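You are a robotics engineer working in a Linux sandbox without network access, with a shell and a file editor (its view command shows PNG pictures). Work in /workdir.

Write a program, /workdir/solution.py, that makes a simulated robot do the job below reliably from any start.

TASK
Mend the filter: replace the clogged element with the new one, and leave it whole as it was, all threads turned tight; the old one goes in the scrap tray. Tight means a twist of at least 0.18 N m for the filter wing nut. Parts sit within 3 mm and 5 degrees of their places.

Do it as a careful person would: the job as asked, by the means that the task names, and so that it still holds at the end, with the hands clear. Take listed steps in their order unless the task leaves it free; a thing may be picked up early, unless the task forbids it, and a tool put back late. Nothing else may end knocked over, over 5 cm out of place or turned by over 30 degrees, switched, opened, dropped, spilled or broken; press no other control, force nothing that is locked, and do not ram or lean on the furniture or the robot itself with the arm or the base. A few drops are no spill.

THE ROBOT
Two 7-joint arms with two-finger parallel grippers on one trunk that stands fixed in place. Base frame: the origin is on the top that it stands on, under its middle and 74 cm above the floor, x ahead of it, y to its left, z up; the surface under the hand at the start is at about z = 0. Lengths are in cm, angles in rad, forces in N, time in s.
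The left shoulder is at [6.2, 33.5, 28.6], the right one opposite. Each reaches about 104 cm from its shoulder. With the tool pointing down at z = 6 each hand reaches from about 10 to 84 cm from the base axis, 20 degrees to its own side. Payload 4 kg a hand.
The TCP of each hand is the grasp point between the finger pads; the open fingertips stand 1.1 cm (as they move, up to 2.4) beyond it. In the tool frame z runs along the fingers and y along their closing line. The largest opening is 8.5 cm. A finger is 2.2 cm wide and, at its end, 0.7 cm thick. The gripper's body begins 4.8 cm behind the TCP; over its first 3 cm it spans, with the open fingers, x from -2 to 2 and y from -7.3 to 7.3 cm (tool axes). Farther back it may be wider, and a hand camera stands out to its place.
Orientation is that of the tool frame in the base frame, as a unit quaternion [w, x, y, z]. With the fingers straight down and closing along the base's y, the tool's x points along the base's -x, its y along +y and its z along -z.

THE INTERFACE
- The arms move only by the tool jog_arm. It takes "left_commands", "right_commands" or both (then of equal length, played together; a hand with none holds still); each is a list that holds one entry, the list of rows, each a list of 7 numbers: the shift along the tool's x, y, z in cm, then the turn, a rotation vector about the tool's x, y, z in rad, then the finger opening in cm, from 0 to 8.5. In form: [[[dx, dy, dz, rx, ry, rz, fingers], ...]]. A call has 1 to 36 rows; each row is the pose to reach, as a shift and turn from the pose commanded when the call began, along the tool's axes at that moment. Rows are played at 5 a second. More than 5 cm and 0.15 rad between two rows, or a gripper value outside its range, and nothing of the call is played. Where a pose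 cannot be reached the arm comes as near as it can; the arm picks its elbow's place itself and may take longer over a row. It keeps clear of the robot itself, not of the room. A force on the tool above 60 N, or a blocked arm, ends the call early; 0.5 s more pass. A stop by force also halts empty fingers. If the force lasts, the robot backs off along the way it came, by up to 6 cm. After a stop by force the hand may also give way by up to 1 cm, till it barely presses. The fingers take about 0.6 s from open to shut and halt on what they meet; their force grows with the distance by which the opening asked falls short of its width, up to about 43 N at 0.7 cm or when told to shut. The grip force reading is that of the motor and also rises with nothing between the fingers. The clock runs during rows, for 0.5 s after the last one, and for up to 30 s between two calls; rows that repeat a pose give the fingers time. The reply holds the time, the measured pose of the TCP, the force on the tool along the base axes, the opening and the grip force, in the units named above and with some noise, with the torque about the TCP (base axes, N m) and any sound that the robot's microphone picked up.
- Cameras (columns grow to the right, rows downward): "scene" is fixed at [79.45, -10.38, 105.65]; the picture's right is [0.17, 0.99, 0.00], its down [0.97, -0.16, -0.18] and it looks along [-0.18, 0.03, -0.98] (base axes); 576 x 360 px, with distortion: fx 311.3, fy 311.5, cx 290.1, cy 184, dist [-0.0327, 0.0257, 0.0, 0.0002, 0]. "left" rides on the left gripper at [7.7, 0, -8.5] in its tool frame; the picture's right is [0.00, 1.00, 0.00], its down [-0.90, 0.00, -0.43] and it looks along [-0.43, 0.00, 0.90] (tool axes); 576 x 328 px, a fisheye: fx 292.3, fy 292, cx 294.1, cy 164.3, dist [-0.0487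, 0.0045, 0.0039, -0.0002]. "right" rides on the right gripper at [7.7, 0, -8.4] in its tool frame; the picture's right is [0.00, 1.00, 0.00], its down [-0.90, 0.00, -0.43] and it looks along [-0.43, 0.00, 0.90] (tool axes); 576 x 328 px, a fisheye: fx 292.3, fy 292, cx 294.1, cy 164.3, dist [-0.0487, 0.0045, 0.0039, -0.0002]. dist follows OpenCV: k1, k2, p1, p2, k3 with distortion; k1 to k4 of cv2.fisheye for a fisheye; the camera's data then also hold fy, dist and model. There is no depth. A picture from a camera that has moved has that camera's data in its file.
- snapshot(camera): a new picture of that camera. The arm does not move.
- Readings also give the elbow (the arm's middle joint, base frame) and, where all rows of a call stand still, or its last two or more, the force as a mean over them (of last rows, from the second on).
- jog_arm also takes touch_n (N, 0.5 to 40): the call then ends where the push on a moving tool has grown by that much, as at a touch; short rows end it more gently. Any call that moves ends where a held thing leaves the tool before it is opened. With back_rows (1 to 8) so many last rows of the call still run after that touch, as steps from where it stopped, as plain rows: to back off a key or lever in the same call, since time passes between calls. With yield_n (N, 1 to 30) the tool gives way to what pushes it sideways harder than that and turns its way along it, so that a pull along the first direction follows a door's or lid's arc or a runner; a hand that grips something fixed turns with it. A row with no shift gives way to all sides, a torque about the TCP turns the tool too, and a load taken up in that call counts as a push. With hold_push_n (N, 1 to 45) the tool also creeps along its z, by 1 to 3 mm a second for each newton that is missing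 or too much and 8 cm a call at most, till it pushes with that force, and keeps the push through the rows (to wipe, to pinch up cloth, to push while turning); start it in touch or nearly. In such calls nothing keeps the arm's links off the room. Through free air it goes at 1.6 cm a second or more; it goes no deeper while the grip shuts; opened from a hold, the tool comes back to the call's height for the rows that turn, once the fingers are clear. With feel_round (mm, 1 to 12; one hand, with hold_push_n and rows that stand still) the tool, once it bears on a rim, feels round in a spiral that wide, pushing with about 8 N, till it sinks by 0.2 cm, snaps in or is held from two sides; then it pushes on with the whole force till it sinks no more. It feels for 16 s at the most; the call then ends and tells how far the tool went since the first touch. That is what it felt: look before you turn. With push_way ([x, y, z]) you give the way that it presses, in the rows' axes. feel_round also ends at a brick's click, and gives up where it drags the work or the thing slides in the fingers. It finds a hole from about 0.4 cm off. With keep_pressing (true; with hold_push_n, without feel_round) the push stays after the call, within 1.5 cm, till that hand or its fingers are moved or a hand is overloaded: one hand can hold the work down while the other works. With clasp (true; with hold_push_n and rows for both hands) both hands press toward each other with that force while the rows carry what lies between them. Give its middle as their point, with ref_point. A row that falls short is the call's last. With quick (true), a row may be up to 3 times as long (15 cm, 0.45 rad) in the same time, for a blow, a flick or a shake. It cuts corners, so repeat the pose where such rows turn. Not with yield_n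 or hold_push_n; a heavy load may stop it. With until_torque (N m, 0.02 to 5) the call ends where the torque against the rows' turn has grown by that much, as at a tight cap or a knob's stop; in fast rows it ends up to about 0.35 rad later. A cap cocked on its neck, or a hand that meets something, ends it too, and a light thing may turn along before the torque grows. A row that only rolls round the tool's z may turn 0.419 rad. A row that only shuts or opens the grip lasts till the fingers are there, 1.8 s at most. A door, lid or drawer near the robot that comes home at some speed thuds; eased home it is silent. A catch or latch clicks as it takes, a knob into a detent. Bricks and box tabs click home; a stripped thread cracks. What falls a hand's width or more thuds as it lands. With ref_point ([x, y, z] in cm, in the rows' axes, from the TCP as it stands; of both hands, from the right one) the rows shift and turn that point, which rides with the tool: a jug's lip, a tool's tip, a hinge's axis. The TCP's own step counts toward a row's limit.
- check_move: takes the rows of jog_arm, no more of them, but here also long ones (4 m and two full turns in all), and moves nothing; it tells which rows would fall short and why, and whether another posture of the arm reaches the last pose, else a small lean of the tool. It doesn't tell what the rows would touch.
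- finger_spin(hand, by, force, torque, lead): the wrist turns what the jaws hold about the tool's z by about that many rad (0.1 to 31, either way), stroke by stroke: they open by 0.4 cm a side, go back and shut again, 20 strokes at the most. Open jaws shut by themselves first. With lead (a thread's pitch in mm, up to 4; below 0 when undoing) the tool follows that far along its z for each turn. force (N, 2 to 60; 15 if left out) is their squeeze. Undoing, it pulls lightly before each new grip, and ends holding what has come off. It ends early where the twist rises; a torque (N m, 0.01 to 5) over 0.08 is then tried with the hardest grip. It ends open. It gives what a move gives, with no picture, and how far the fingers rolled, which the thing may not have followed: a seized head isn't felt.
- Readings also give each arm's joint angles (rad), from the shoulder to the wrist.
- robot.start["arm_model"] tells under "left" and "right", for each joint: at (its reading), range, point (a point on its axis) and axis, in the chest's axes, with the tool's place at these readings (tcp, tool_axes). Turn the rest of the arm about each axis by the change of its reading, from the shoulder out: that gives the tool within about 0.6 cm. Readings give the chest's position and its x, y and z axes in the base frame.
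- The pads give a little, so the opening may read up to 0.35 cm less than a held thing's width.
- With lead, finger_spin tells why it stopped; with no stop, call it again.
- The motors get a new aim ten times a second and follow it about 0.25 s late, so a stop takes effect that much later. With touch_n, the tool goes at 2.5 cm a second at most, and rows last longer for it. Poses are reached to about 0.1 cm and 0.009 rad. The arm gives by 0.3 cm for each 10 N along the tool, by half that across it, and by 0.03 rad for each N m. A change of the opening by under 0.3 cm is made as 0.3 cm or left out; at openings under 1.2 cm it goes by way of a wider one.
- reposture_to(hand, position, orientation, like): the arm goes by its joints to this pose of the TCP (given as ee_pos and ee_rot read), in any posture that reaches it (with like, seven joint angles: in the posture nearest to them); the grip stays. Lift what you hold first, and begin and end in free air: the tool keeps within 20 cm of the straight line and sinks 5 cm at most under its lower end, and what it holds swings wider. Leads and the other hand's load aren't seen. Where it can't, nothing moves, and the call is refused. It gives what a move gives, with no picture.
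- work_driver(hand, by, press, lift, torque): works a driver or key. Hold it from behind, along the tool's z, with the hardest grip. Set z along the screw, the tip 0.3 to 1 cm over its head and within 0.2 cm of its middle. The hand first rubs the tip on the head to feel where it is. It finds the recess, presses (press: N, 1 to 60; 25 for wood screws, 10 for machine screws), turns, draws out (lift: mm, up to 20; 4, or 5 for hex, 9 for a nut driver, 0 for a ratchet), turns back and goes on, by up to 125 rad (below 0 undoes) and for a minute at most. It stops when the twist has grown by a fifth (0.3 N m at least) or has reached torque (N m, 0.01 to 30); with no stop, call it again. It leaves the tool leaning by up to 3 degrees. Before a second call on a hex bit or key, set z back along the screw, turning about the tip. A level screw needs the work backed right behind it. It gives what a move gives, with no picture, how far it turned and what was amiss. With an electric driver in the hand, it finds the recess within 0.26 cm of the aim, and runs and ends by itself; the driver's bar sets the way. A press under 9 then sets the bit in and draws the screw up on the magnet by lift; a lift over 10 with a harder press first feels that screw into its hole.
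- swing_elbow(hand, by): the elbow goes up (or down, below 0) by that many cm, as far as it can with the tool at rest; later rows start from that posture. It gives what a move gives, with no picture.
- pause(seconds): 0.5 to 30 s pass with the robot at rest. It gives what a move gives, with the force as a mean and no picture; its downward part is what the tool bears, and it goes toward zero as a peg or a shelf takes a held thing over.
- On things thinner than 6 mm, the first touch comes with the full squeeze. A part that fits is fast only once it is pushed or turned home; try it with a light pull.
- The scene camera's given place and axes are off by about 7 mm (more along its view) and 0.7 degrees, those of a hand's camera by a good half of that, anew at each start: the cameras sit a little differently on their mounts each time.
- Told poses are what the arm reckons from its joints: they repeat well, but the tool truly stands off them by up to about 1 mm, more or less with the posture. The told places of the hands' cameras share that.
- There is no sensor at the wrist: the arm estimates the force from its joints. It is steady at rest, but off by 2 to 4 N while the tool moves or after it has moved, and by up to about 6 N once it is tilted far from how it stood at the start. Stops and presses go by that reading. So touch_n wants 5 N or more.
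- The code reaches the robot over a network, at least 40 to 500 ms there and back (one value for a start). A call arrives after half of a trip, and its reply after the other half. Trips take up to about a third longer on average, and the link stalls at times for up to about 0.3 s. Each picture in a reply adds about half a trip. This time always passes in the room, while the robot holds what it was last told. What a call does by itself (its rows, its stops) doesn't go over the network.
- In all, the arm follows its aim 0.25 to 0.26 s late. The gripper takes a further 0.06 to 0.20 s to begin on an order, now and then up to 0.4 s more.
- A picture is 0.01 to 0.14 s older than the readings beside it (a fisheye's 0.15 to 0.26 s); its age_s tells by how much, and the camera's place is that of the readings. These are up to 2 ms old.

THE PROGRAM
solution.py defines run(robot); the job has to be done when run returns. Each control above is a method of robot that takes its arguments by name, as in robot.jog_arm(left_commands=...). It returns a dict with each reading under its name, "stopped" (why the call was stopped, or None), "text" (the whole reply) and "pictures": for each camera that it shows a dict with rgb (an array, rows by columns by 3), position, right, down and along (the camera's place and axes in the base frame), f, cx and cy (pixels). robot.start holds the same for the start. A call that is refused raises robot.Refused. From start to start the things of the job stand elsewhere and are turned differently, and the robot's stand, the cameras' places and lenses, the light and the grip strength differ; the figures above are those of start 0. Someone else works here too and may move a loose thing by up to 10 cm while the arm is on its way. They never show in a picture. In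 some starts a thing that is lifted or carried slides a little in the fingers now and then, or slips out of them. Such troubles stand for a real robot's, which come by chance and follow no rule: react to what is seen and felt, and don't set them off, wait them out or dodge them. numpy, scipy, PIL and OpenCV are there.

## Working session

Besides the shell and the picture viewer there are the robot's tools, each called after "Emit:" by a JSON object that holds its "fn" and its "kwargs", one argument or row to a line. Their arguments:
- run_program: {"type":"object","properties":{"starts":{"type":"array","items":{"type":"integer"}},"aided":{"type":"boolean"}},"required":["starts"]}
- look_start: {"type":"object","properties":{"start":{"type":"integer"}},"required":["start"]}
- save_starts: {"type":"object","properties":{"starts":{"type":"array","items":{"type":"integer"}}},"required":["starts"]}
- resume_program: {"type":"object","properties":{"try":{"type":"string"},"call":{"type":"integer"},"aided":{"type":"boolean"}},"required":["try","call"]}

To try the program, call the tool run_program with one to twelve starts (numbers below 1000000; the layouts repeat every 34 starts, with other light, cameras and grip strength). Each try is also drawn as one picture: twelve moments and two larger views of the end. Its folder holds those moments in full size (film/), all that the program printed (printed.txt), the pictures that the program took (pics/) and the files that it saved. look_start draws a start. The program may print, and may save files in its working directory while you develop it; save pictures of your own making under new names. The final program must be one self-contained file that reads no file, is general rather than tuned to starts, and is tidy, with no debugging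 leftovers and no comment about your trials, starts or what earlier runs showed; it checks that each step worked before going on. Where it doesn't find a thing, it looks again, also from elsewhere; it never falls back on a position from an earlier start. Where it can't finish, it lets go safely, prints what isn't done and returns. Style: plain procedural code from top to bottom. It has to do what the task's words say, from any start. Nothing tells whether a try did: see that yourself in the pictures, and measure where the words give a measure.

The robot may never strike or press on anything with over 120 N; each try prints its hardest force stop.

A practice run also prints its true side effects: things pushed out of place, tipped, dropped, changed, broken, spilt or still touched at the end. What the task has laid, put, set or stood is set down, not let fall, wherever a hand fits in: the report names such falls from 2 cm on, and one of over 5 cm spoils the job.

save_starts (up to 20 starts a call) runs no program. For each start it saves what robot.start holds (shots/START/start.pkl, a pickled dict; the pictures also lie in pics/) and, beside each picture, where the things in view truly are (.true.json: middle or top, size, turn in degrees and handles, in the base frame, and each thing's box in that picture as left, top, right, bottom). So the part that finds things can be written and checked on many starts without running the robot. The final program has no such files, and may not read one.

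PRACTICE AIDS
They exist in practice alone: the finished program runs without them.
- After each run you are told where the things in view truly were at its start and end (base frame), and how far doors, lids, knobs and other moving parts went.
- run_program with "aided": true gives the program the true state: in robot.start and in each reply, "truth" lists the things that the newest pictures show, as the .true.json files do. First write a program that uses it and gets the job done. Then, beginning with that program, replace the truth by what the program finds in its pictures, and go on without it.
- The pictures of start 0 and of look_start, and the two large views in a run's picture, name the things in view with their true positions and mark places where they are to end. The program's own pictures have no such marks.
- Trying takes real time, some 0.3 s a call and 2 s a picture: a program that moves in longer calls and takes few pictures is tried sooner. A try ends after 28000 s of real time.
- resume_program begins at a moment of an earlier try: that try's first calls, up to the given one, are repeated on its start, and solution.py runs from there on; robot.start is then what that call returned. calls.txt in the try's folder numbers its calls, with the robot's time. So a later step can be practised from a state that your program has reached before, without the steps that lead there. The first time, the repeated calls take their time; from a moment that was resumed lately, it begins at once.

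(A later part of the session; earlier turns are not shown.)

Emit:
{"fn": "run_program", "kwargs": {
  "starts": [1,3,4,5,7,8,10,15,19,20,27,2],
  "aided": true
}}

```text
start 1: the program ran to its end; ended at 919 s after 406 calls; force stops 0; side effects: none; picture: runs/019_start1/film.png
truly, at the start (base frame, cm): new element middle [72.7, 26.4, 4.6], turned 180.0 degrees; filter canister middle [47.0, 21.5, 10.5], turned 180.0 degrees; filter wing nut middle [47.0, 21.5, 16.6], turned 180.0 degrees; scrap tray top [23.5, 13.5, 1.9], turned 180.0 degrees; oil filter leaflet middle [45.1, -14.2, 13.3], turned -176.0 degrees; scrap tray middle [23.5, 13.5, 2.9], turned 180.0 degrees; oil filter base middle [47.0, 21.5, 8.9], turned 180.0 degrees; oil filter parts board middle [47.0, 18.5, 1.1], turned 180.0 degrees
truly, at the end (base frame, cm): filter canister middle [47.1, 21.5, 10.5], turned -174.0 degrees; filter wing nut middle [47.0, 21.5, 16.6], turned -80.0 degrees; clogged element middle [23.0, 13.6, 5.0], turned 147.0 degrees; scrap tray top [23.5, 13.5, 1.9], turned 180.0 degrees; oil filter base middle [47.0, 21.5, 8.9], turned 179.0 degrees; oil filter leaflet middle [45.1, -14.2, 13.3], turned -176.0 degrees; oil filter parts board middle [47.0, 18.5, 1.1], turned 180.0 degrees
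FAULT slip canister
Trouble: the canister slipped out of the fingers.
Trouble: the left hand did not get where it was sent.
Trouble: the left hand did not get where it was sent.
The wing nut is tight at about 0.54 N m.

start 3: the program ran to its end; ended at 682 s after 314 calls; force stops 0; side effects: none; picture: runs/019_start3/film.png
truly, at the start (base frame, cm): new element middle [66.7, -14.9, 4.6], turned -123.0 degrees; filter canister middle [44.9, -0.4, 10.5], turned 135.0 degrees; filter wing nut middle [44.9, -0.4, 16.6], turned 135.0 degrees; scrap tray top [22.6, 10.6, 1.9], turned 135.0 degrees; oil filter leaflet middle [24.7, -23.6, 13.3], turned 133.0 degrees; scrap tray middle [22.6, 10.6, 2.9], turned 135.0 degrees; oil filter base middle [44.9, -0.4, 8.9], turned 135.0 degrees; oil filter parts board middle [42.8, -2.5, 1.1], turned 135.0 degrees
truly, at the end (base frame, cm): new element middle [45.1, -0.3, 8.6], turned -96.0 degrees; filter spring middle [45.0, -0.4, 12.6], turned 80.0 degrees; filter canister middle [29.7, -11.5, 5.2], turned -126.0 degrees; filter wing nut middle [50.9, -13.8, 2.7], turned -70.0 degrees; clogged element middle [22.2, 11.4, 5.0], turned 127.0 degrees; scrap tray top [22.4, 10.8, 1.9], turned 136.0 degrees; oil filter base middle [45.0, -0.4, 8.9], turned 135.0 degrees; oil filter parts board middle [42.8, -2.5, 1.1], turned 135.0 degrees; scrap tray middle [22.4, 10.8, 2.9], turned 136.0 degrees; oil filter leaflet middle [24.7, -23.6, 13.3], turned 133.0 degrees
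FAULT slip spring
Trouble: the spring slipped out of the fingers.
Trouble: the old element slipped out of the fingers.
Trouble: the left hand did not get where it was sent.
Trouble: the left hand did not get where it was sent.
FAULT slip canister
Trouble: the left hand did not get where it was sent.
Trouble: the left hand did not get where it was sent.
Trouble: the left hand did not get where it was sent.
Trouble: the left hand did not get where it was sent.
Not done: refit the canister
Not done: start the wing nut on its thread
Not done: tighten the wing nut
Trouble: the left hand did not get where it was sent.
Trouble: the left hand did not get where it was sent.

start 4: the program ran to its end; ended at 2105 s after 965 calls; force stops 0; side effects: of new on the floor; picture: runs/019_start4/film.png
truly, at the start (base frame, cm): new element middle [74.5, 23.8, 4.6], turned 145.0 degrees; filter canister middle [57.0, 26.5, 10.5], turned 180.0 degrees; filter wing nut middle [57.0, 26.5, 16.6], turned 180.0 degrees; scrap tray top [33.5, 18.5, 1.9], turned 180.0 degrees; oil filter leaflet middle [62.0, -10.1, 13.3], turned 164.0 degrees; scrap tray middle [33.5, 18.5, 2.9], turned 180.0 degrees; oil filter base middle [57.0, 26.5, 8.9], turned 180.0 degrees
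truly, at the end (base frame, cm): new element middle [111.0, 44.6, -70.9], turned 149.0 degrees; filter spring middle [42.8, 32.1, 2.4], turned -173.0 degrees; filter canister middle [66.3, 14.7, 6.5], turned 171.0 degrees; filter wing nut middle [57.3, 14.5, 2.7], turned 2.0 degrees; clogged element middle [33.0, 18.5, 5.0], turned 158.0 degrees; scrap tray top [33.5, 18.5, 1.9], turned 180.0 degrees; oil filter base middle [57.0, 26.5, 8.9], turned 180.0 degrees; oil filter parts board middle [57.0, 23.5, 1.1], turned 180.0 degrees; scrap tray middle [33.5, 18.5, 2.9], turned 180.0 degrees
Trouble: the wing nut slipped out of the fingers.
Trouble: the left hand did not get where it was sent.
FAULT slip new element
Trouble: the new element slipped out of the fingers.
Trouble: the new element slipped out of the fingers.
Trouble: the new element is nowhere to be seen.
Trouble: the new element is nowhere to be seen.
Trouble: the new element is nowhere to be seen.
Not done: fit the new element
Not done: refit the spring
Not done: refit the canister
Not done: start the wing nut on its thread
Not done: tighten the wing nut

start 5: the program ran to its end; ended at 849 s after 439 calls; force stops 0; side effects: none; picture: runs/019_start5/film.png
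truly, at the start (base frame, cm): new element middle [67.3, -3.4, 4.6], turned -133.0 degrees; filter canister middle [56.5, 3.0, 10.5], turned 90.0 degrees; filter wing nut middle [56.5, 3.0, 16.6], turned 90.0 degrees; scrap tray top [48.5, 26.5, 1.9], turned 90.0 degrees; oil filter leaflet middle [20.5, -3.7, 13.3], turned 88.0 degrees; scrap tray middle [48.5, 26.5, 2.9], turned 90.0 degrees; oil filter base middle [56.5, 3.0, 8.9], turned 90.0 degrees; oil filter parts board middle [53.5, 3.0, 1.1], turned 90.0 degrees
truly, at the end (base frame, cm): filter canister middle [56.4, 3.1, 10.5], turned 80.0 degrees; filter wing nut middle [56.5, 3.0, 16.6], turned -92.0 degrees; clogged element middle [48.6, 26.4, 5.0], turned 112.0 degrees; scrap tray top [48.5, 26.5, 1.9], turned 90.0 degrees; scrap tray middle [48.5, 26.5, 2.9], turned 90.0 degrees
Trouble: the left hand did not get where it was sent.
FAULT slip new element
Trouble: the new element slipped out of the fingers.
Trouble: the canister slipped out of the fingers.
Trouble: the left hand did not get where it was sent.
Trouble: the canister slipped out of the fingers.
The wing nut is tight at about 0.54 N m.

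start 7: the program ran to its end; ended at 787 s after 408 calls; force stops 0; side effects: none; picture: runs/019_start7/film.png
truly, at the start (base frame, cm): new element middle [60.8, -12.0, 4.6], turned -44.0 degrees; filter canister middle [48.4, 3.2, 10.5], turned 135.0 degrees; filter wing nut middle [48.4, 3.2, 16.6], turned 135.0 degrees; scrap tray top [26.2, 14.1, 1.9], turned 135.0 degrees; oil filter leaflet middle [27.2, -26.2, 13.3], turned 132.0 degrees; oil filter base middle [48.4, 3.2, 8.9], turned 135.0 degrees; oil filter parts board middle [46.3, 1.1, 1.1], turned 135.0 degrees; scrap tray middle [26.2, 14.1, 2.9], turned 135.0 degrees
truly, at the end (base frame, cm): filter canister middle [48.5, 3.2, 10.5], turned 134.0 degrees; filter wing nut middle [48.4, 3.2, 16.6], turned -97.0 degrees; clogged element middle [26.0, 14.2, 5.0], turned 126.0 degrees; scrap tray top [26.2, 14.1, 1.9], turned 135.0 degrees; oil filter leaflet middle [27.2, -26.2, 13.3], turned 132.0 degrees
FAULT slip new element
Trouble: the new element slipped out of the fingers.
Trouble: the left hand did not get where it was sent.
The wing nut is tight at about 0.52 N m.

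start 8: the program ran to its end; ended at 670 s after 370 calls; force stops 0; side effects: none; picture: runs/019_start8/film.png
truly, at the start (base frame, cm): new element middle [57.3, 10.6, 4.6], turned 49.0 degrees; filter canister middle [44.9, 6.7, 10.5], turned 135.0 degrees; filter wing nut middle [44.9, 6.7, 16.6], turned 135.0 degrees; scrap tray top [22.6, 17.7, 1.9], turned 135.0 degrees; oil filter leaflet middle [23.4, -20.2, 13.3], turned 122.0 degrees; oil filter base middle [44.9, 6.7, 8.9], turned 135.0 degrees; oil filter parts board middle [42.8, 4.6, 1.1], turned 135.0 degrees
truly, at the end (base frame, cm): filter canister middle [44.9, 6.7, 10.5], turned 134.0 degrees; filter wing nut middle [44.9, 6.7, 16.6], turned -97.0 degrees; clogged element middle [23.9, 16.2, 5.0], turned 126.0 degrees; scrap tray top [22.6, 17.7, 1.9], turned 135.0 degrees; oil filter leaflet middle [23.4, -20.2, 13.3], turned 122.0 degrees
FAULT slip wing nut
Trouble: the wing nut slipped out of the fingers.
The wing nut is tight at about 0.58 N m.

start 10: the program ran to its end; ended at 2063 s after 784 calls; force stops 0; side effects: none; picture: runs/019_start10/film.png
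truly, at the start (base frame, cm): new element middle [62.4, -16.1, 4.6], turned 109.0 degrees; filter canister middle [52.0, -0.4, 10.5], turned 135.0 degrees; filter wing nut middle [52.0, -0.4, 16.6], turned 135.0 degrees; scrap tray top [29.7, 10.6, 1.9], turned 135.0 degrees; oil filter leaflet middle [32.7, -31.4, 13.3], turned 144.0 degrees; scrap tray middle [29.7, 10.6, 2.9], turned 135.0 degrees; oil filter base middle [52.0, -0.4, 8.9], turned 135.0 degrees
truly, at the end (base frame, cm): new element middle [52.2, -0.5, 9.0], turned 136.0 degrees; filter spring middle [52.1, -0.4, 13.0], turned -133.0 degrees; filter canister middle [37.8, 21.7, 5.3], turned -127.0 degrees; filter wing nut middle [46.5, 14.0, 2.7], turned -3.0 degrees; clogged element middle [29.8, 10.4, 5.0], turned 130.0 degrees; scrap tray top [29.7, 10.6, 1.9], turned 135.0 degrees; oil filter leaflet middle [32.7, -31.4, 13.3], turned 144.0 degrees
FAULT topple wing nut
Trouble: the wing nut slipped out of the fingers.
FAULT topple canister
Trouble: the canister slipped out of the fingers.
Trouble: the canister could not be picked up.
Trouble: the canister could not be picked up.
Trouble: the canister could not be picked up.
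Trouble: the canister could not be picked up.
Trouble: the canister could not be picked up.
Not done: refit the canister
Not done: start the wing nut on its thread
Not done: tighten the wing nut

start 15: the program ran to its end; ended at 214 s after 96 calls; force stops 0; side effects: none; picture: runs/019_start15/film.png
truly, at the start (base frame, cm): new element middle [62.2, -19.5, 4.6], turned -139.0 degrees; filter canister middle [51.5, -2.0, 10.5], turned 90.0 degrees; filter wing nut middle [51.5, -2.0, 16.6], turned 90.0 degrees; scrap tray top [43.5, 21.5, 1.9], turned 90.0 degrees; oil filter leaflet middle [20.6, 4.4, 13.3], turned 93.0 degrees; scrap tray middle [43.5, 21.5, 2.9], turned 90.0 degrees; oil filter base middle [51.5, -2.0, 8.9], turned 90.0 degrees; oil filter parts board middle [48.5, -2.0, 1.1], turned 90.0 degrees
truly, at the end (base frame, cm): new element middle [44.7, -22.2, 4.1], turned -108.0 degrees; filter canister middle [51.5, -2.0, 10.5], turned 90.0 degrees; filter wing nut middle [51.5, -2.0, 16.6], turned 90.0 degrees; scrap tray top [43.5, 21.5, 1.9], turned 90.0 degrees; oil filter base middle [51.5, -2.0, 8.9], turned 90.0 degrees; oil filter parts board middle [48.5, -2.0, 1.1], turned 90.0 degrees; oil filter leaflet middle [20.6, 4.4, 13.3], turned 93.0 degrees; scrap tray middle [43.5, 21.5, 2.9], turned 90.0 degrees
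FAULT slip new element
Trouble: the new element slipped out of the fingers.
FAULT topple new element
Trouble: the new element slipped out of the fingers.
Trouble: the right hand did not get where it was sent.
Trouble: the right hand did not get where it was sent.
Trouble: the right hand did not get where it was sent.
Trouble: the right hand did not get where it was sent.
Not done: bring the new element within reach
Not done: undo the wing nut
Not done: set the wing nut aside
Not done: set the canister aside
Not done: set the spring aside
Not done: put the old element in the tray
Not done: fit the new element
Not done: refit the spring
Not done: refit the canister
Not done: start the wing nut on its thread
Not done: tighten the wing nut
Trouble: the right hand did not get where it was sent.
Trouble: the right hand did not get where it was sent.

start 19: the program ran to its end; ended at 955 s after 476 calls; force stops 0; side effects: none; picture: runs/019_start19/film.png
truly, at the start (base frame, cm): new element middle [67.3, 0.1, 4.6], turned 108.0 degrees; filter canister middle [56.5, 13.0, 10.5], turned 90.0 degrees; filter wing nut middle [56.5, 13.0, 16.6], turned 90.0 degrees; scrap tray top [48.5, 36.5, 1.9], turned 90.0 degrees; scrap tray middle [48.5, 36.5, 2.9], turned 90.0 degrees; oil filter leaflet middle [20.1, 4.3, 13.3], turned 77.0 degrees; oil filter base middle [56.5, 13.0, 8.9], turned 90.0 degrees
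truly, at the end (base frame, cm): filter canister middle [56.6, 13.0, 10.5], turned 90.0 degrees; filter wing nut middle [56.5, 13.0, 16.6], turned -108.0 degrees; clogged element middle [48.5, 36.5, 5.0], turned 115.0 degrees; scrap tray top [48.5, 36.5, 1.9], turned 90.0 degrees; scrap tray middle [48.5, 36.5, 2.9], turned 90.0 degrees; mailer leaflet middle [23.3, -76.0, 17.3], turned 90.0 degrees
FAULT slip canister
Trouble: the canister slipped out of the fingers.
Trouble: the left hand did not get where it was sent.
FAULT slip new element
Trouble: the new element slipped out of the fingers.
The wing nut is tight at about 0.62 N m.

start 20: the program ran to its end; ended at 491 s after 249 calls; force stops 0; side effects: of old is still touched; picture: runs/019_start20/film.png
truly, at the start (base frame, cm): new element middle [57.1, 1.6, 4.6], turned -96.0 degrees; filter canister middle [48.4, -3.9, 10.5], turned 135.0 degrees; filter wing nut middle [48.4, -3.9, 16.6], turned 135.0 degrees; scrap tray top [26.2, 7.1, 1.9], turned 135.0 degrees; scrap tray middle [26.2, 7.1, 2.9], turned 135.0 degrees; oil filter leaflet middle [20.0, -20.7, 13.3], turned 137.0 degrees; oil filter base middle [48.4, -3.9, 8.9], turned 135.0 degrees; oil filter parts board middle [46.3, -6.0, 1.1], turned 135.0 degrees
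truly, at the end (base frame, cm): new element middle [57.1, 1.6, 4.6], turned -96.0 degrees; filter spring middle [36.7, 17.4, 2.4], turned 139.0 degrees; filter canister middle [40.1, -11.7, 6.5], turned 124.0 degrees; filter wing nut middle [43.1, 10.9, 2.7], turned -9.0 degrees; clogged element middle [32.7, -7.2, 20.7], turned -102.0 degrees; scrap tray top [26.1, 7.1, 1.9], turned 135.0 degrees; oil filter leaflet middle [20.0, -20.7, 13.3], turned 137.0 degrees; scrap tray middle [26.1, 7.1, 2.9], turned 135.0 degrees; oil filter base middle [48.4, -3.9, 8.9], turned 135.0 degrees; oil filter parts board middle [46.3, -6.0, 1.1], turned 135.0 degrees
Trouble: the wing nut slipped out of the fingers.
FAULT slip old element
Trouble: the old element slipped out of the fingers.
Trouble: there is no room for the old element.
Trouble: there is no room for the old element.
Trouble: there is no room for the old element.
Trouble: there is no room for the old element.
Trouble: there is no room for the old element.
Not done: put the old element in the tray
Not done: fit the new element
Not done: refit the spring
Not done: refit the canister
Not done: start the wing nut on its thread
Not done: tighten the wing nut
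Trouble: there is no room for the old element.
Trouble: there is no room for the old element.

start 27: the program ran to its end; ended at 811 s after 420 calls; force stops 0; side effects: none; picture: runs/019_start27/film.png
truly, at the start (base frame, cm): new element middle [66.1, 22.8, 4.6], turned 161.0 degrees; filter canister middle [52.0, 21.5, 10.5], turned 180.0 degrees; filter wing nut middle [52.0, 21.5, 16.6], turned 180.0 degrees; scrap tray top [28.5, 13.5, 1.9], turned 180.0 degrees; oil filter leaflet middle [53.2, -15.7, 13.3], turned -161.0 degrees; oil filter base middle [52.0, 21.5, 8.9], turned 180.0 degrees; oil filter parts board middle [52.0, 18.5, 1.1], turned 180.0 degrees; scrap tray middle [28.5, 13.5, 2.9], turned 180.0 degrees
truly, at the end (base frame, cm): filter canister middle [52.0, 21.5, 10.5], turned 180.0 degrees; filter wing nut middle [52.0, 21.5, 16.6], turned -72.0 degrees; clogged element middle [28.6, 13.4, 5.0], turned 153.0 degrees; scrap tray top [28.5, 13.5, 1.9], turned 180.0 degrees; oil filter base middle [52.0, 21.5, 8.9], turned 179.0 degrees; oil filter leaflet middle [53.2, -15.7, 13.3], turned -161.0 degrees; oil filter parts board middle [52.0, 18.5, 1.1], turned 180.0 degrees
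FAULT slip new element
Trouble: the new element slipped out of the fingers.
Trouble: the left hand did not get where it was sent.
FAULT slip wing nut
Trouble: the wing nut slipped out of the fingers.
The wing nut is tight at about 0.51 N m.

start 2: the program ran to its end; ended at 797 s after 379 calls; force stops 0; side effects: none; picture: runs/019_start2/film.png
truly, at the start (base frame, cm): new element middle [58.7, -22.4, 4.6], turned 100.0 degrees; filter canister middle [56.5, -7.0, 10.5], turned 90.0 degrees; filter wing nut middle [56.5, -7.0, 16.6], turned 90.0 degrees; scrap tray top [48.5, 16.5, 1.9], turned 90.0 degrees; oil filter leaflet middle [25.3, 5.2, 13.3], turned 95.0 degrees; scrap tray middle [48.5, 16.5, 2.9], turned 90.0 degrees; oil filter base middle [56.5, -7.0, 8.9], turned 90.0 degrees; oil filter parts board middle [53.5, -7.0, 1.1], turned 90.0 degrees
truly, at the end (base frame, cm): filter canister middle [56.5, -6.9, 10.5], turned 89.0 degrees; filter wing nut middle [56.5, -7.0, 16.6], turned -99.0 degrees; clogged element middle [48.5, 16.5, 5.0], turned 108.0 degrees; scrap tray top [48.5, 16.5, 1.9], turned 90.0 degrees; scrap tray middle [48.5, 16.5, 2.9], turned 90.0 degrees
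Trouble: the right hand did not get where it was sent.
Trouble: the right hand did not get where it was sent.
Trouble: the right hand did not get where it was sent.
The wing nut is tight at about 0.51 N m.
```

```bash
cd /workdir; cat dev/core.py | sed -n 1,420p
```

```text
"""Replace the clogged element of the oil filter.

The wing nut, the canister and the spring come off and are set aside on the board, the old
element goes into the scrap tray, and the filter is built up again round the new element.
The left hand works on the filter; the right one fetches what is too far for it.
Lengths are in cm, angles in rad, forces in N and twists in N m.
"""
import cv2
import numpy as np
from scipy.optimize import least_squares
from scipy.spatial.transform import Rotation as Rot


# ---------------------------------------------------------------- the things and the robot

def lathe(*profile):
    """Points on a solid of revolution, from its (radius, height) pairs."""
    return np.array([[r * np.cos(a), r * np.sin(a), z] for r, z in profile for a in np.arange(20) * np.pi / 10])


def element(pleats, caps):
    return [(caps, 1, lathe((2.68, 0), (2.68, 0.3))), (pleats, 2, lathe((2.55, 0.3), (2.55, 5.9))),
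            (caps, 1, lathe((2.68, 5.9), (2.68, 6.2))), ('dark', 3, lathe((0.76, 6.3)))]


BOARD_SIZE, BOARD_TOP = np.array([68, 30]), 1.5
TRAY_SIZE, TRAY_FLOOR, TRAY_RIM = np.array([15, 14]), 1.9, 4.3
PLATE_SIZE, PLATE_TOP = np.array([15, 12]), 2.3
PORTS_SIZE, PORTS_TOP = np.array([14.5, 2]), 5
BOWL_RADIUS, BOWL_TOP = 4.5, 6.3
SEAT, CANISTER_TOP, STUD_TOP = 5.5, 15.5, 16.2
LEAFLET_TOP = 27
LEAD = 0.125 / (2 * np.pi)      # the nut's travel for each rad
FLAT = 0.35                     # a flat of the nut's hub lies at this angle to its wings
TIGHT = 0.6                     # twist aimed for: well over the 0.18 asked, as the reading is noisy

WING = np.array([[x, y, z] for y in (-0.25, 0.25)
                 for x, z in [(0.8, 0.4), (1.5, 0.65), (2.3, 1.2), (2.3, 2.3), (1.6, 2.35), (0.8, 1.3)]])

# radius, side, height: size as it stands and height of its axis as it lies; seat: its foot on the filter.
# width, span: what the fingers meet as it stands and as it lies; pinch: where, above its foot;
# depth: how far beyond the TCP that is.  face: height and radii of the circles on its top.
# shape: convex pieces as (colour, tint, points); pieces of unlike tint show an edge between them.
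PARTS = {
    'wing nut': dict(
        radius=2.3, side=0.85, height=2.3, seat=16.15, width=1.7, span=4.6, pinch=0.75, depth=1.8,
        opening=5.6, face=(1.3, (0.85, 0.43)),
        shape=[('brass', 1, lathe((0.85, 0), (0.85, 1.3))), ('brass', 2, lathe((0.85, 1.3))),
               ('brass', 3, lathe((0.43, 1.32))), ('brass', 1, WING), ('brass', 1, WING * [-1, 1, 1])]),
    'canister': dict(
        radius=3.75, side=3.75, height=10, seat=SEAT, width=2.9, span=7.4, pinch=9.5, depth=1.6,
        opening=6, face=(10, (1.48, 0.44)),
        shape=[('orange', 1, lathe((3.75, 0), (3.75, 7.6))), ('orange', 2, lathe((3.7, 7.7), (1.5, 9.2))),
               ('steel', 1, lathe((1.48, 9.6), (1.48, 10))), ('steel', 3, lathe((0.44, 10.1)))]),
    'spring': dict(
        radius=1.25, side=1.25, height=1.8, seat=11.7, width=2.4, span=2.4, pinch=0.9, depth=1.65,
        opening=5, wire=0.3, shape=[('steel', 1 + i % 2, lathe((1.1, 0.15 + 0.5 * i))) for i in range(4)]),
    'old element': dict(
        radius=2.68, side=2.68, height=6.2, seat=SEAT, width=5.25, span=5.2, pinch=6, depth=0.3,
        opening=7.8, face=(6.2, (2.68, 0.8)), shape=element('dark', 'dark')),
    'new element': dict(
        radius=2.68, side=2.68, height=6.2, seat=SEAT, width=5.25, span=5.2, pinch=6, depth=0.3,
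        opening=7.8, face=(6.2, (2.68, 0.76)), shape=element('brass', 'steel'))}
NUT = PARTS['wing nut']
TINTS = [(0, 0, 0), (255, 0, 0), (0, 255, 0), (0, 0, 255)]

UPPER_ARM, FOREARM, WRIST = 42.1, 31.4, 31.0
FINGERTIP, FINGER_HALF_WIDTH = 2.42, 1.1
CAMERA_PLACE = np.array([0, -3.3, -11])     # from the TCP, in the hand camera's own axes
PARKING = {'left': np.array([44., 46, 35]), 'right': np.array([44., -46, 35])}
UP = np.array([0., 0, 1])

now = {}        # the newest readings
shoulder = {}   # hand: its shoulder's place
aim = {}        # hand: the commanded (position, rotation)
opening = {}    # hand: the commanded finger opening
mount = {}      # camera: correction of its told pose (shift, rotation vector)
site = {}       # 'stud': xy; 'board' and 'tray': (centre, axes)
where = {}      # part: its place as dict(xy, floor, heading, lying); 'lost' if it must be searched for
blocked = []    # spots on the board where a part would not go down
held = {}       # the part in the fingers and how it is held; empty if there is none


class Trouble(Exception):
    """A step did not work."""


def wrap(angle, period=2 * np.pi):
    return (angle + period / 2) % period - period / 2


def ramp(value, low, high):
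    return np.clip((value - low) / (high - low), 0, 1)


def distance(a, b):
    return np.linalg.norm(np.asarray(a)[..., :2] - np.asarray(b)[..., :2], axis=-1)


def at_height(xy, z):
    xy = np.asarray(xy, float)[..., :2]
    return np.concatenate([xy, np.broadcast_to(z, xy.shape[:-1])[..., None]], -1)


def inside(xy, centre, axes, size):
    """How far inside a rectangle the points are."""
    return (size / 2 - np.abs((xy - centre) @ axes.T)).min(-1)


def on_stud(place):
    return distance(place['xy'], site['stud']) < 0.8 and place['floor'] >= SEAT


def stud_place(part):
    return dict(xy=site['stud'], floor=PARTS[part]['seat'], heading=0, lying=False)


def floor_at(xy):
    """The height of what a part would stand on at these points."""
    centre, axes = site['board']
    z = np.where(inside(xy, centre, axes, BOARD_SIZE) > 0, BOARD_TOP, 0)
    z = np.where(inside(xy, *site['tray'], TRAY_SIZE) > 0, TRAY_FLOOR, z)
    z = np.where(inside(xy, site['stud'], axes, PLATE_SIZE) > 0, PLATE_TOP, z)
    return np.where(distance(xy, site['stud']) < BOWL_RADIUS, SEAT, z)


def middle(part, place):
    return at_height(place['xy'], place['floor'] + (PARTS[part]['side'] if place['lying'] else PARTS[part]['height'] / 2))


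def attitude(place):
    """A standing nut's wings point along its heading, and so does the top of a lying part."""
    quarter = np.pi / 2 * place['lying']
    return Rot.from_euler('ZYZ', [place['heading'], quarter, quarter]).as_matrix()


def pieces(part, place):
    turn, centre = attitude(place), middle(part, place)
    return [(colour, tint, (points - [0, 0, PARTS[part]['height'] / 2]) @ turn.T + centre)
            for colour, tint, points in PARTS[part]['shape']]


def outline(part, place):
    return np.vstack([points for _, _, points in pieces(part, place)])


def hand_balls(gap):
    """The hand as balls (x, y, z, radius) in the tool frame: ten for the fingers, then body and camera."""
    finger = [(gap / 2 + 0.5, 1, 1.3), (gap / 2 + 0.6, -0.5, 1.3), (gap / 2 + 1, -2, 1.5),
              (gap / 2 + 1.8, -3.6, 1.7), (5.3, -6.5, 2.3)]
    body = [(0, 0, -7.5, 2.7), (7.7, 0, -10, 3.2), (0, 0, -13, 5), (0, 0, -20, 5.5), (0, 0, -28, 6)]
    return np.array([(0, side * y, z, r) for y, z, r in finger for side in (-1, 1)] + body)


def measured(hand):
    w, x, y, z = now[hand + '_ee_rot']
    return np.array(now[hand + '_ee_pos'], float), Rot.from_quat([x, y, z, w])


# ---------------------------------------------------------------- pictures

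def camera_frame(pic):
    axes = np.array([pic['right'], pic['down'], pic['along']], float).T
    return pic['position'] + axes @ pic['fix'][:3], axes @ Rot.from_rotvec(pic['fix'][3:]).as_matrix()


def project(pic, points):
    eye, axes = camera_frame(pic)
    v, k = (points - eye) @ axes, pic['dist']
    r = np.hypot(v[..., 0], v[..., 1]) + 1e-9
    if pic['model'] == 'fisheye':
        t = np.minimum(np.arctan2(r, v[..., 2]), 1.5)
        bent = t * (1 + k[0] * t ** 2 + k[1] * t ** 4 + k[2] * t ** 6 + k[3] * t ** 8)
    else:
        t = np.minimum(r / np.maximum(v[..., 2], 1e-3), 2)
        bent = t * (1 + k[0] * t ** 2 + k[1] * t ** 4 + k[4] * t ** 6)
    return v[..., :2] * (bent / r)[..., None] * [pic['f'], pic['fy']] + [pic['cx'], pic['cy']]


def level_grid(centre, z, cells, size):
    """A square of points at height z, so many cells to each side of the centre."""
    steps = np.arange(-cells, cells + 1) * size
    return at_height(np.dstack(np.meshgrid(centre[0] + steps, centre[1] + steps, indexing='ij')), z)


def sample(pic, names, points):
    """The named layers of a picture at a grid of points."""
    pixels = project(pic, points).astype(np.float32)
    return np.dstack([cv2.remap(pic[name], pixels, None, cv2.INTER_LINEAR) for name in names])


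def colour_layers(rgb):
    """How much each pixel looks like each material; ratios of channels don't mind shadows."""
    red, green, blue = (cv2.GaussianBlur(rgb.astype(np.float32), (0, 0), 0.6) + 4).transpose(2, 0, 1)
    g, b = green / red, blue / red
    wood = (abs(g - 0.85) < 0.09) & (abs(b - 0.63) < 0.12) & (red > 90) & (red < 250)
    light = 200
    if wood.sum() > 500:
        g, b = g * 0.85 / np.median(g[wood]), b * 0.62 / np.median(b[wood])
        light = np.percentile(red[(abs(g - 0.85) < 0.15) & (b > 0.5)], 85)
    hue = (g - b) / np.maximum(1 - b, 0.05)
    table, warm = ramp(g, 1.02, 1.09), ramp(g, 0.8, 0.72)
    spots = cv2.morphologyEx(blue, cv2.MORPH_TOPHAT, np.ones((21, 21)))
    glint = ramp(spots, 25, 55) * ramp(red, 235, 250) * ramp(b, 0.7, 0.8)
    layers = dict(green=table, red=warm * ramp(hue, 0.24, 0.17),
                  orange=warm * ramp(hue, 0.14, 0.2) * ramp(hue, 0.45, 0.38),
                  steel=np.maximum(glint, ramp(b, 0.67, 0.77) * (1 - table) * ramp(red, 257, 250)),
                  brass=np.maximum(0.6 * glint, ramp(b, 0.52, 0.42) * ramp(hue, 0.33, 0.42)),
                  dark=ramp(np.maximum(red, green) / light, 0.45, 0.25), tone=np.sqrt(rgb.astype(float)))
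    return {name: layer.astype(np.float32) for name, layer in layers.items()}


def blank_out(pic, points):
    cv2.fillConvexPoly(pic['clear'], cv2.convexHull(np.int32(project(pic, points))), 0)


def look(robot, camera):
    """A new picture with its colour layers; 'clear' is 0 where the fingers hide the view."""
    now.update(robot.snapshot(camera=camera))
    pic = dict(now['pictures'][camera], fix=mount[camera])
    pic.update(colour_layers(pic['rgb']), clear=np.ones(pic['rgb'].shape[:2], np.float32))
    if camera != 'scene':
        tcp, turn = measured(camera)
        pic['position'] = tcp + CAMERA_PLACE @ [pic['right'], pic['down'], pic['along']]
        for *centre, radius in hand_balls(now[camera + '_finger_gap'])[:10]:
            blank_out(pic, tcp + turn.apply(centre + radius * lathe((1, 0), (0.7, 0.7), (0.7, -0.7))))
    return pic


def edge_field(image, noise):
    """Edge directions as vectors of twice their angle, evened out for contrast."""
    image = cv2.GaussianBlur(image, (0, 0), 1)
    dx, dy = (cv2.Sobel(image, cv2.CV_32F, *order, scale=1 / 8) for order in ((0, 1), (1, 0)))
    xx, yy, xy = (dx * dx).sum(2), (dy * dy).sum(2), (dx * dy).sum(2)
    return np.dstack([xx - yy, 2 * xy]) / (2 * cv2.GaussianBlur(xx + yy, (0, 0), 3) + noise)[..., None]


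def face_centre(pic, part, xy, foot, slack):
    """The exact centre of the circles on top of a standing part, or None if they are not near xy."""
    height, radii = PARTS[part]['face']
    size = 0.04
    half = int((max(radii) + 0.2) / size)
    grid = level_grid(xy, foot + height, half + int(slack / size) + 1, size)
    x, y, _ = level_grid((0, 0), 0, half, size).transpose(2, 0, 1)
    rings = sum(np.exp(-0.5 * ((np.hypot(x, y) - r) / size) ** 2) / np.sqrt(r) for r in radii)
    angle = 2 * np.arctan2(y, x)
    kernel = np.float32(np.dstack([rings * np.cos(angle), rings * np.sin(angle)]) / rings.sum())
    score = cv2.matchTemplate(edge_field(sample(pic, ['tone'], grid), 0.02), kernel, cv2.TM_CCORR)
    i, j = np.unravel_index(score.argmax(), score.shape)
    if score[i, j] < 0.28 or min(i, j) == 0 or max(i, j) == len(score) - 1:
        return None
    between = [(a - c) / (2 * (a - 2 * b + c) - 1e-9) for a, b, c in (score[i - 1:i + 2, j], score[i, j - 1:j + 2])]
    return grid[i + half, j + half] + size * np.array([*between, 0])


def match(pic, part, place, headings, slack, cells):
    """Shift and turn a sketch of the part, so many cells across, till its colours and edges fit best."""
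    spec = PARTS[part]
    size = np.hypot(2 * spec['radius'], spec['height']) / cells
    centre, eye = middle(part, place), camera_frame(pic)[0]
    names = sorted({colour for colour, _, _ in spec['shape']})
    half = int(cells * min(1.5, 0.6 * np.linalg.norm(centre - eye) / abs(eye[2] - centre[2]) + 0.15))
    grid = level_grid(centre, centre[2], half + slack, size)
    clear = sample(pic, ['clear'], grid)
    colours, edges = sample(pic, names, grid) * clear, edge_field(sample(pic, ['tone'], grid), 0.04) * clear
    fits = []
    for heading in headings:
        trial = dict(place, heading=heading)
        axis = attitude(trial)[:, 2]
        toward_eye = axis * np.sign((eye - centre) @ axis)
        paint, sketch = np.zeros((2, 2 * half + 1, 2 * half + 1, 3), np.uint8)
        for colour, tint, points in sorted(pieces(part, trial), key=lambda piece: piece[2].mean(0) @ toward_eye):
            flat = eye + (points - eye) * (centre[2] - eye[2]) / (points - eye)[:, 2:] - centre
            hull = cv2.convexHull(np.int32(np.round(16 * (flat[:, 1::-1] / size + half))))
            for image, ink in ((paint, TINTS[1 + names.index(colour)]), (sketch, TINTS[tint])):
                if 'wire' in spec:
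                    cv2.polylines(image, [hull], True, ink, round(spec['wire'] / size), cv2.LINE_8, 4)
                else:
                    cv2.fillConvexPoly(image, hull, ink, cv2.LINE_8, 4)
        paint = np.float32(paint[..., :len(names)] / 255)
        away = cv2.distanceTransform(np.uint8(paint.sum(2) == 0), cv2.DIST_L2, 3)
        around = np.float32((away > cells / 30) & (away < cells / 6))[..., None]
        contrast = (paint - 1.6 * around * paint.sum((0, 1)) / around.sum()) / paint.sum()
        lines = edge_field(np.float32(sketch), 1)
        by_edges = cv2.matchTemplate(edges, lines / (lines ** 2).sum(), cv2.TM_CCORR)
        score = (by_edges + cv2.matchTemplate(colours, contrast, cv2.TM_CCORR)) / 2
        i, j = np.unravel_index(score.argmax(), score.shape)
        fits.append(dict(trial, xy=grid[i + half, j + half, :2], score=score[i, j], edges=by_edges[i, j]))
    return max(fits, key=lambda fit: fit['score'])


def fit_part(pic, part, xy, floor, lying, slack=16):
    """The best place near xy for the part, standing or lying on a floor of that height."""
    turns = 16 if lying else 8 if part == 'wing nut' else 1
    place = match(pic, part, dict(xy=xy, floor=floor, lying=lying), np.arange(turns) * np.pi / 8, slack, 40)
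    for step in (0.13, 0.04):
        place = match(pic, part, place, place['heading'] + step * np.array([0, -1, 1, -2, 2][:turns]), 6, 56)
    return place


def without_decoys(pic, part):
    """The picture with the known things blanked out that share a colour with the part."""
    pic = dict(pic, clear=pic['clear'].copy())
    own = {colour for colour, _, _ in PARTS[part]['shape']}
    others = [piece for other in where if other != part for piece in pieces(other, where[other])]
    for side in (-1, 1):
        port = at_height(site['stud'] + side * 5.8 * site['board'][1][0], 4)
        others.append(('brass', 1, port + lathe((1.5, -1), (1.5, 1))))
    for colour, _, points in others:
        if colour in own:
            blank_out(pic, points)
    return pic


def blobs(pic, part, grid, allowed):
    """Where the part's colours stand out in the grid, the likeliest first."""
    names = sorted({colour for colour, _, _ in PARTS[part]['shape']})
    names = [name for name in names if name != 'dark'] or names
    seen = (sample(pic, names, grid) * sample(pic, ['clear'], grid)).sum(2)
    near, far = cv2.GaussianBlur(seen, (0, 0), 3.5), cv2.GaussianBlur(seen, (0, 0), 8)
    rise = np.where(allowed, (near - far) / (far + 0.15), 0)
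    found = []
    while len(found) < 12 and rise.max() > 0.1:
        found.append(grid[np.unravel_index(rise.argmax(), rise.shape)][:2])
        rise[distance(grid, found[-1]) < 1.2 * PARTS[part]['radius']] = 0
    return found


def behind_board(xy):
    """How far the points are beyond the board's back edge, where the leaflet stands."""
    centre, axes = site['board']
    return (xy - centre) @ axes[1] - BOARD_SIZE[1] / 2


def spot(pic, part, around, reach, misses=()):
    """The best place for a loose part within reach of a point, but not where it was missed twice."""
    pic, size = without_decoys(pic, part), PARTS[part]['radius'] / 5
    xy = level_grid(around, 0, int(reach / size) + 15, size)[..., :2]
    allowed = (distance(xy, around) < reach) & (inside(xy, *site['board'], BOARD_SIZE) > -25)
    allowed &= behind_board(xy) < 12
    best = dict(score=0)
    for blob in blobs(pic, part, at_height(xy, floor_at(xy) + PARTS[part]['height'] / 2), allowed):
        for lying in (False, True):
            place = fit_part(pic, part, blob, float(floor_at(blob)), lying)
            if place['score'] > best['score'] and sum(distance(place['xy'], miss) < 1.5 for miss in misses) < 2:
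                best = place
    return best


def fit_rectangle(pics, colour, sign, z, size, around, reach):
    """The rectangle with the colour inside (sign 1) or round it (sign -1): centre, axes and score."""
    cell, band = 0.5, 3
    half = int((np.hypot(*size) / 2 + band) / cell)
    grid = level_grid(around, z, half + int(reach / cell), cell)
    seen, count = np.zeros((2, *grid.shape[:2]))
    for pic in pics:
        layer, clear = sample(pic, [colour, 'clear'], grid).transpose(2, 0, 1)
        seen, count = seen + layer * clear, count + clear
    seen = np.float32(seen / np.maximum(count, 0.5))
    offsets = level_grid((0, 0), 0, half, cell)[..., :2]
    fits = []
    for angle in np.arange(0, np.pi, 0.025):
        axes = np.array([[np.cos(angle), np.sin(angle)], [-np.sin(angle), np.cos(angle)]])
        depth = inside(offsets, 0, axes, size)
        kernel = np.float32(sign * np.clip(depth / cell, -1, 1) * (abs(depth) < band))
        score = cv2.matchTemplate(seen, kernel / kernel[kernel > 0].sum(), cv2.TM_CCORR)
        i, j = np.unravel_index(score.argmax(), score.shape)
        fits.append((grid[i + half, j + half, :2], axes, score[i, j]))
    return max(fits, key=lambda fit: fit[2])


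# ---------------------------------------------------------------- planning

def pose(yaw, lean):
    """The tool's rotation: pointing down, then leaning so that its camera comes on top."""
    return Rot.from_euler('ZY', [yaw, np.pi + lean])


def easy_yaw(hand, xy):
    """The yaw that leaves the wrist in the middle of its range."""
    return np.arctan2(xy[1] - shoulder[hand][1], xy[0] - shoulder[hand][0]) + np.pi


def within_reach(hand, tcp, yaw, lean):
    """The nearest TCP at the same height that the arm reaches with some room to spare."""
    wrist = tcp - WRIST * pose(yaw, lean).apply(UP) - shoulder[hand]
    out = np.hypot(*wrist[:2])
    near, far = np.sqrt(np.clip(np.square([27, 71.5]) - wrist[2] ** 2, 20 ** 2, 66 ** 2))
    return tcp + at_height(wrist * (np.clip(out, near, far) / out - 1), 0)


def strain(hand, tcp, yaw, lean):
    """How near the wrist's joints come to their limits with the elbow up; over 1 is too near."""
    if distance(within_reach(hand, tcp, yaw, lean), tcp) > 0.01:
        return np.inf
    x, y, z = pose(yaw, lean).as_matrix().T
    wrist = tcp - WRIST * z - shoulder[hand]
    span = np.linalg.norm(wrist)
    side = np.cross(UP, wrist) / np.hypot(*wrist[:2])
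    drop = np.arccos((FOREARM ** 2 + span ** 2 - UPPER_ARM ** 2) / (2 * FOREARM * span))
    forearm = Rot.from_rotvec(side * drop).apply(wrist / span)
    swivel = np.arctan2(z @ side, z @ np.cross(side, forearm))
    spin = np.arctan2(forearm @ y, forearm @ x)
    return max(abs(swivel) / 2, abs(spin) / 2.7, 0.25 / np.arccos(forearm @ z))


def clearance(part, tcp, yaw, lean, gap):
    """The least distance between the hand at this pose and everything but the part."""
    balls = hand_balls(gap)
    points = tcp + pose(yaw, lean).apply(balls[:, :3])
    xy, z, stud, axes = points[:, :2], points[:, 2], site['stud'], site['board'][1]
    blocks = [(distance(xy, stud) - 0.5, STUD_TOP), (distance(xy, stud) - BOWL_RADIUS, BOWL_TOP),
              (-inside(xy, stud, axes, PORTS_SIZE), PORTS_TOP), (-inside(xy, stud, axes, PLATE_SIZE), PLATE_TOP),
              (abs(inside(xy, *site['tray'], TRAY_SIZE) - 0.3) - 0.3, TRAY_RIM),
              (0.9 * (2 + z / 2 - behind_board(xy)), LEAFLET_TOP),
              (np.where(np.arange(len(z)) < 10, np.inf, 0), BOARD_TOP)]
    for other, place in where.items():
        if other != part:
            hull = outline(other, place)
            blocks.append((distance(xy, place['xy']) - distance(hull, place['xy']).max(), hull[:, 2].max()))
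```

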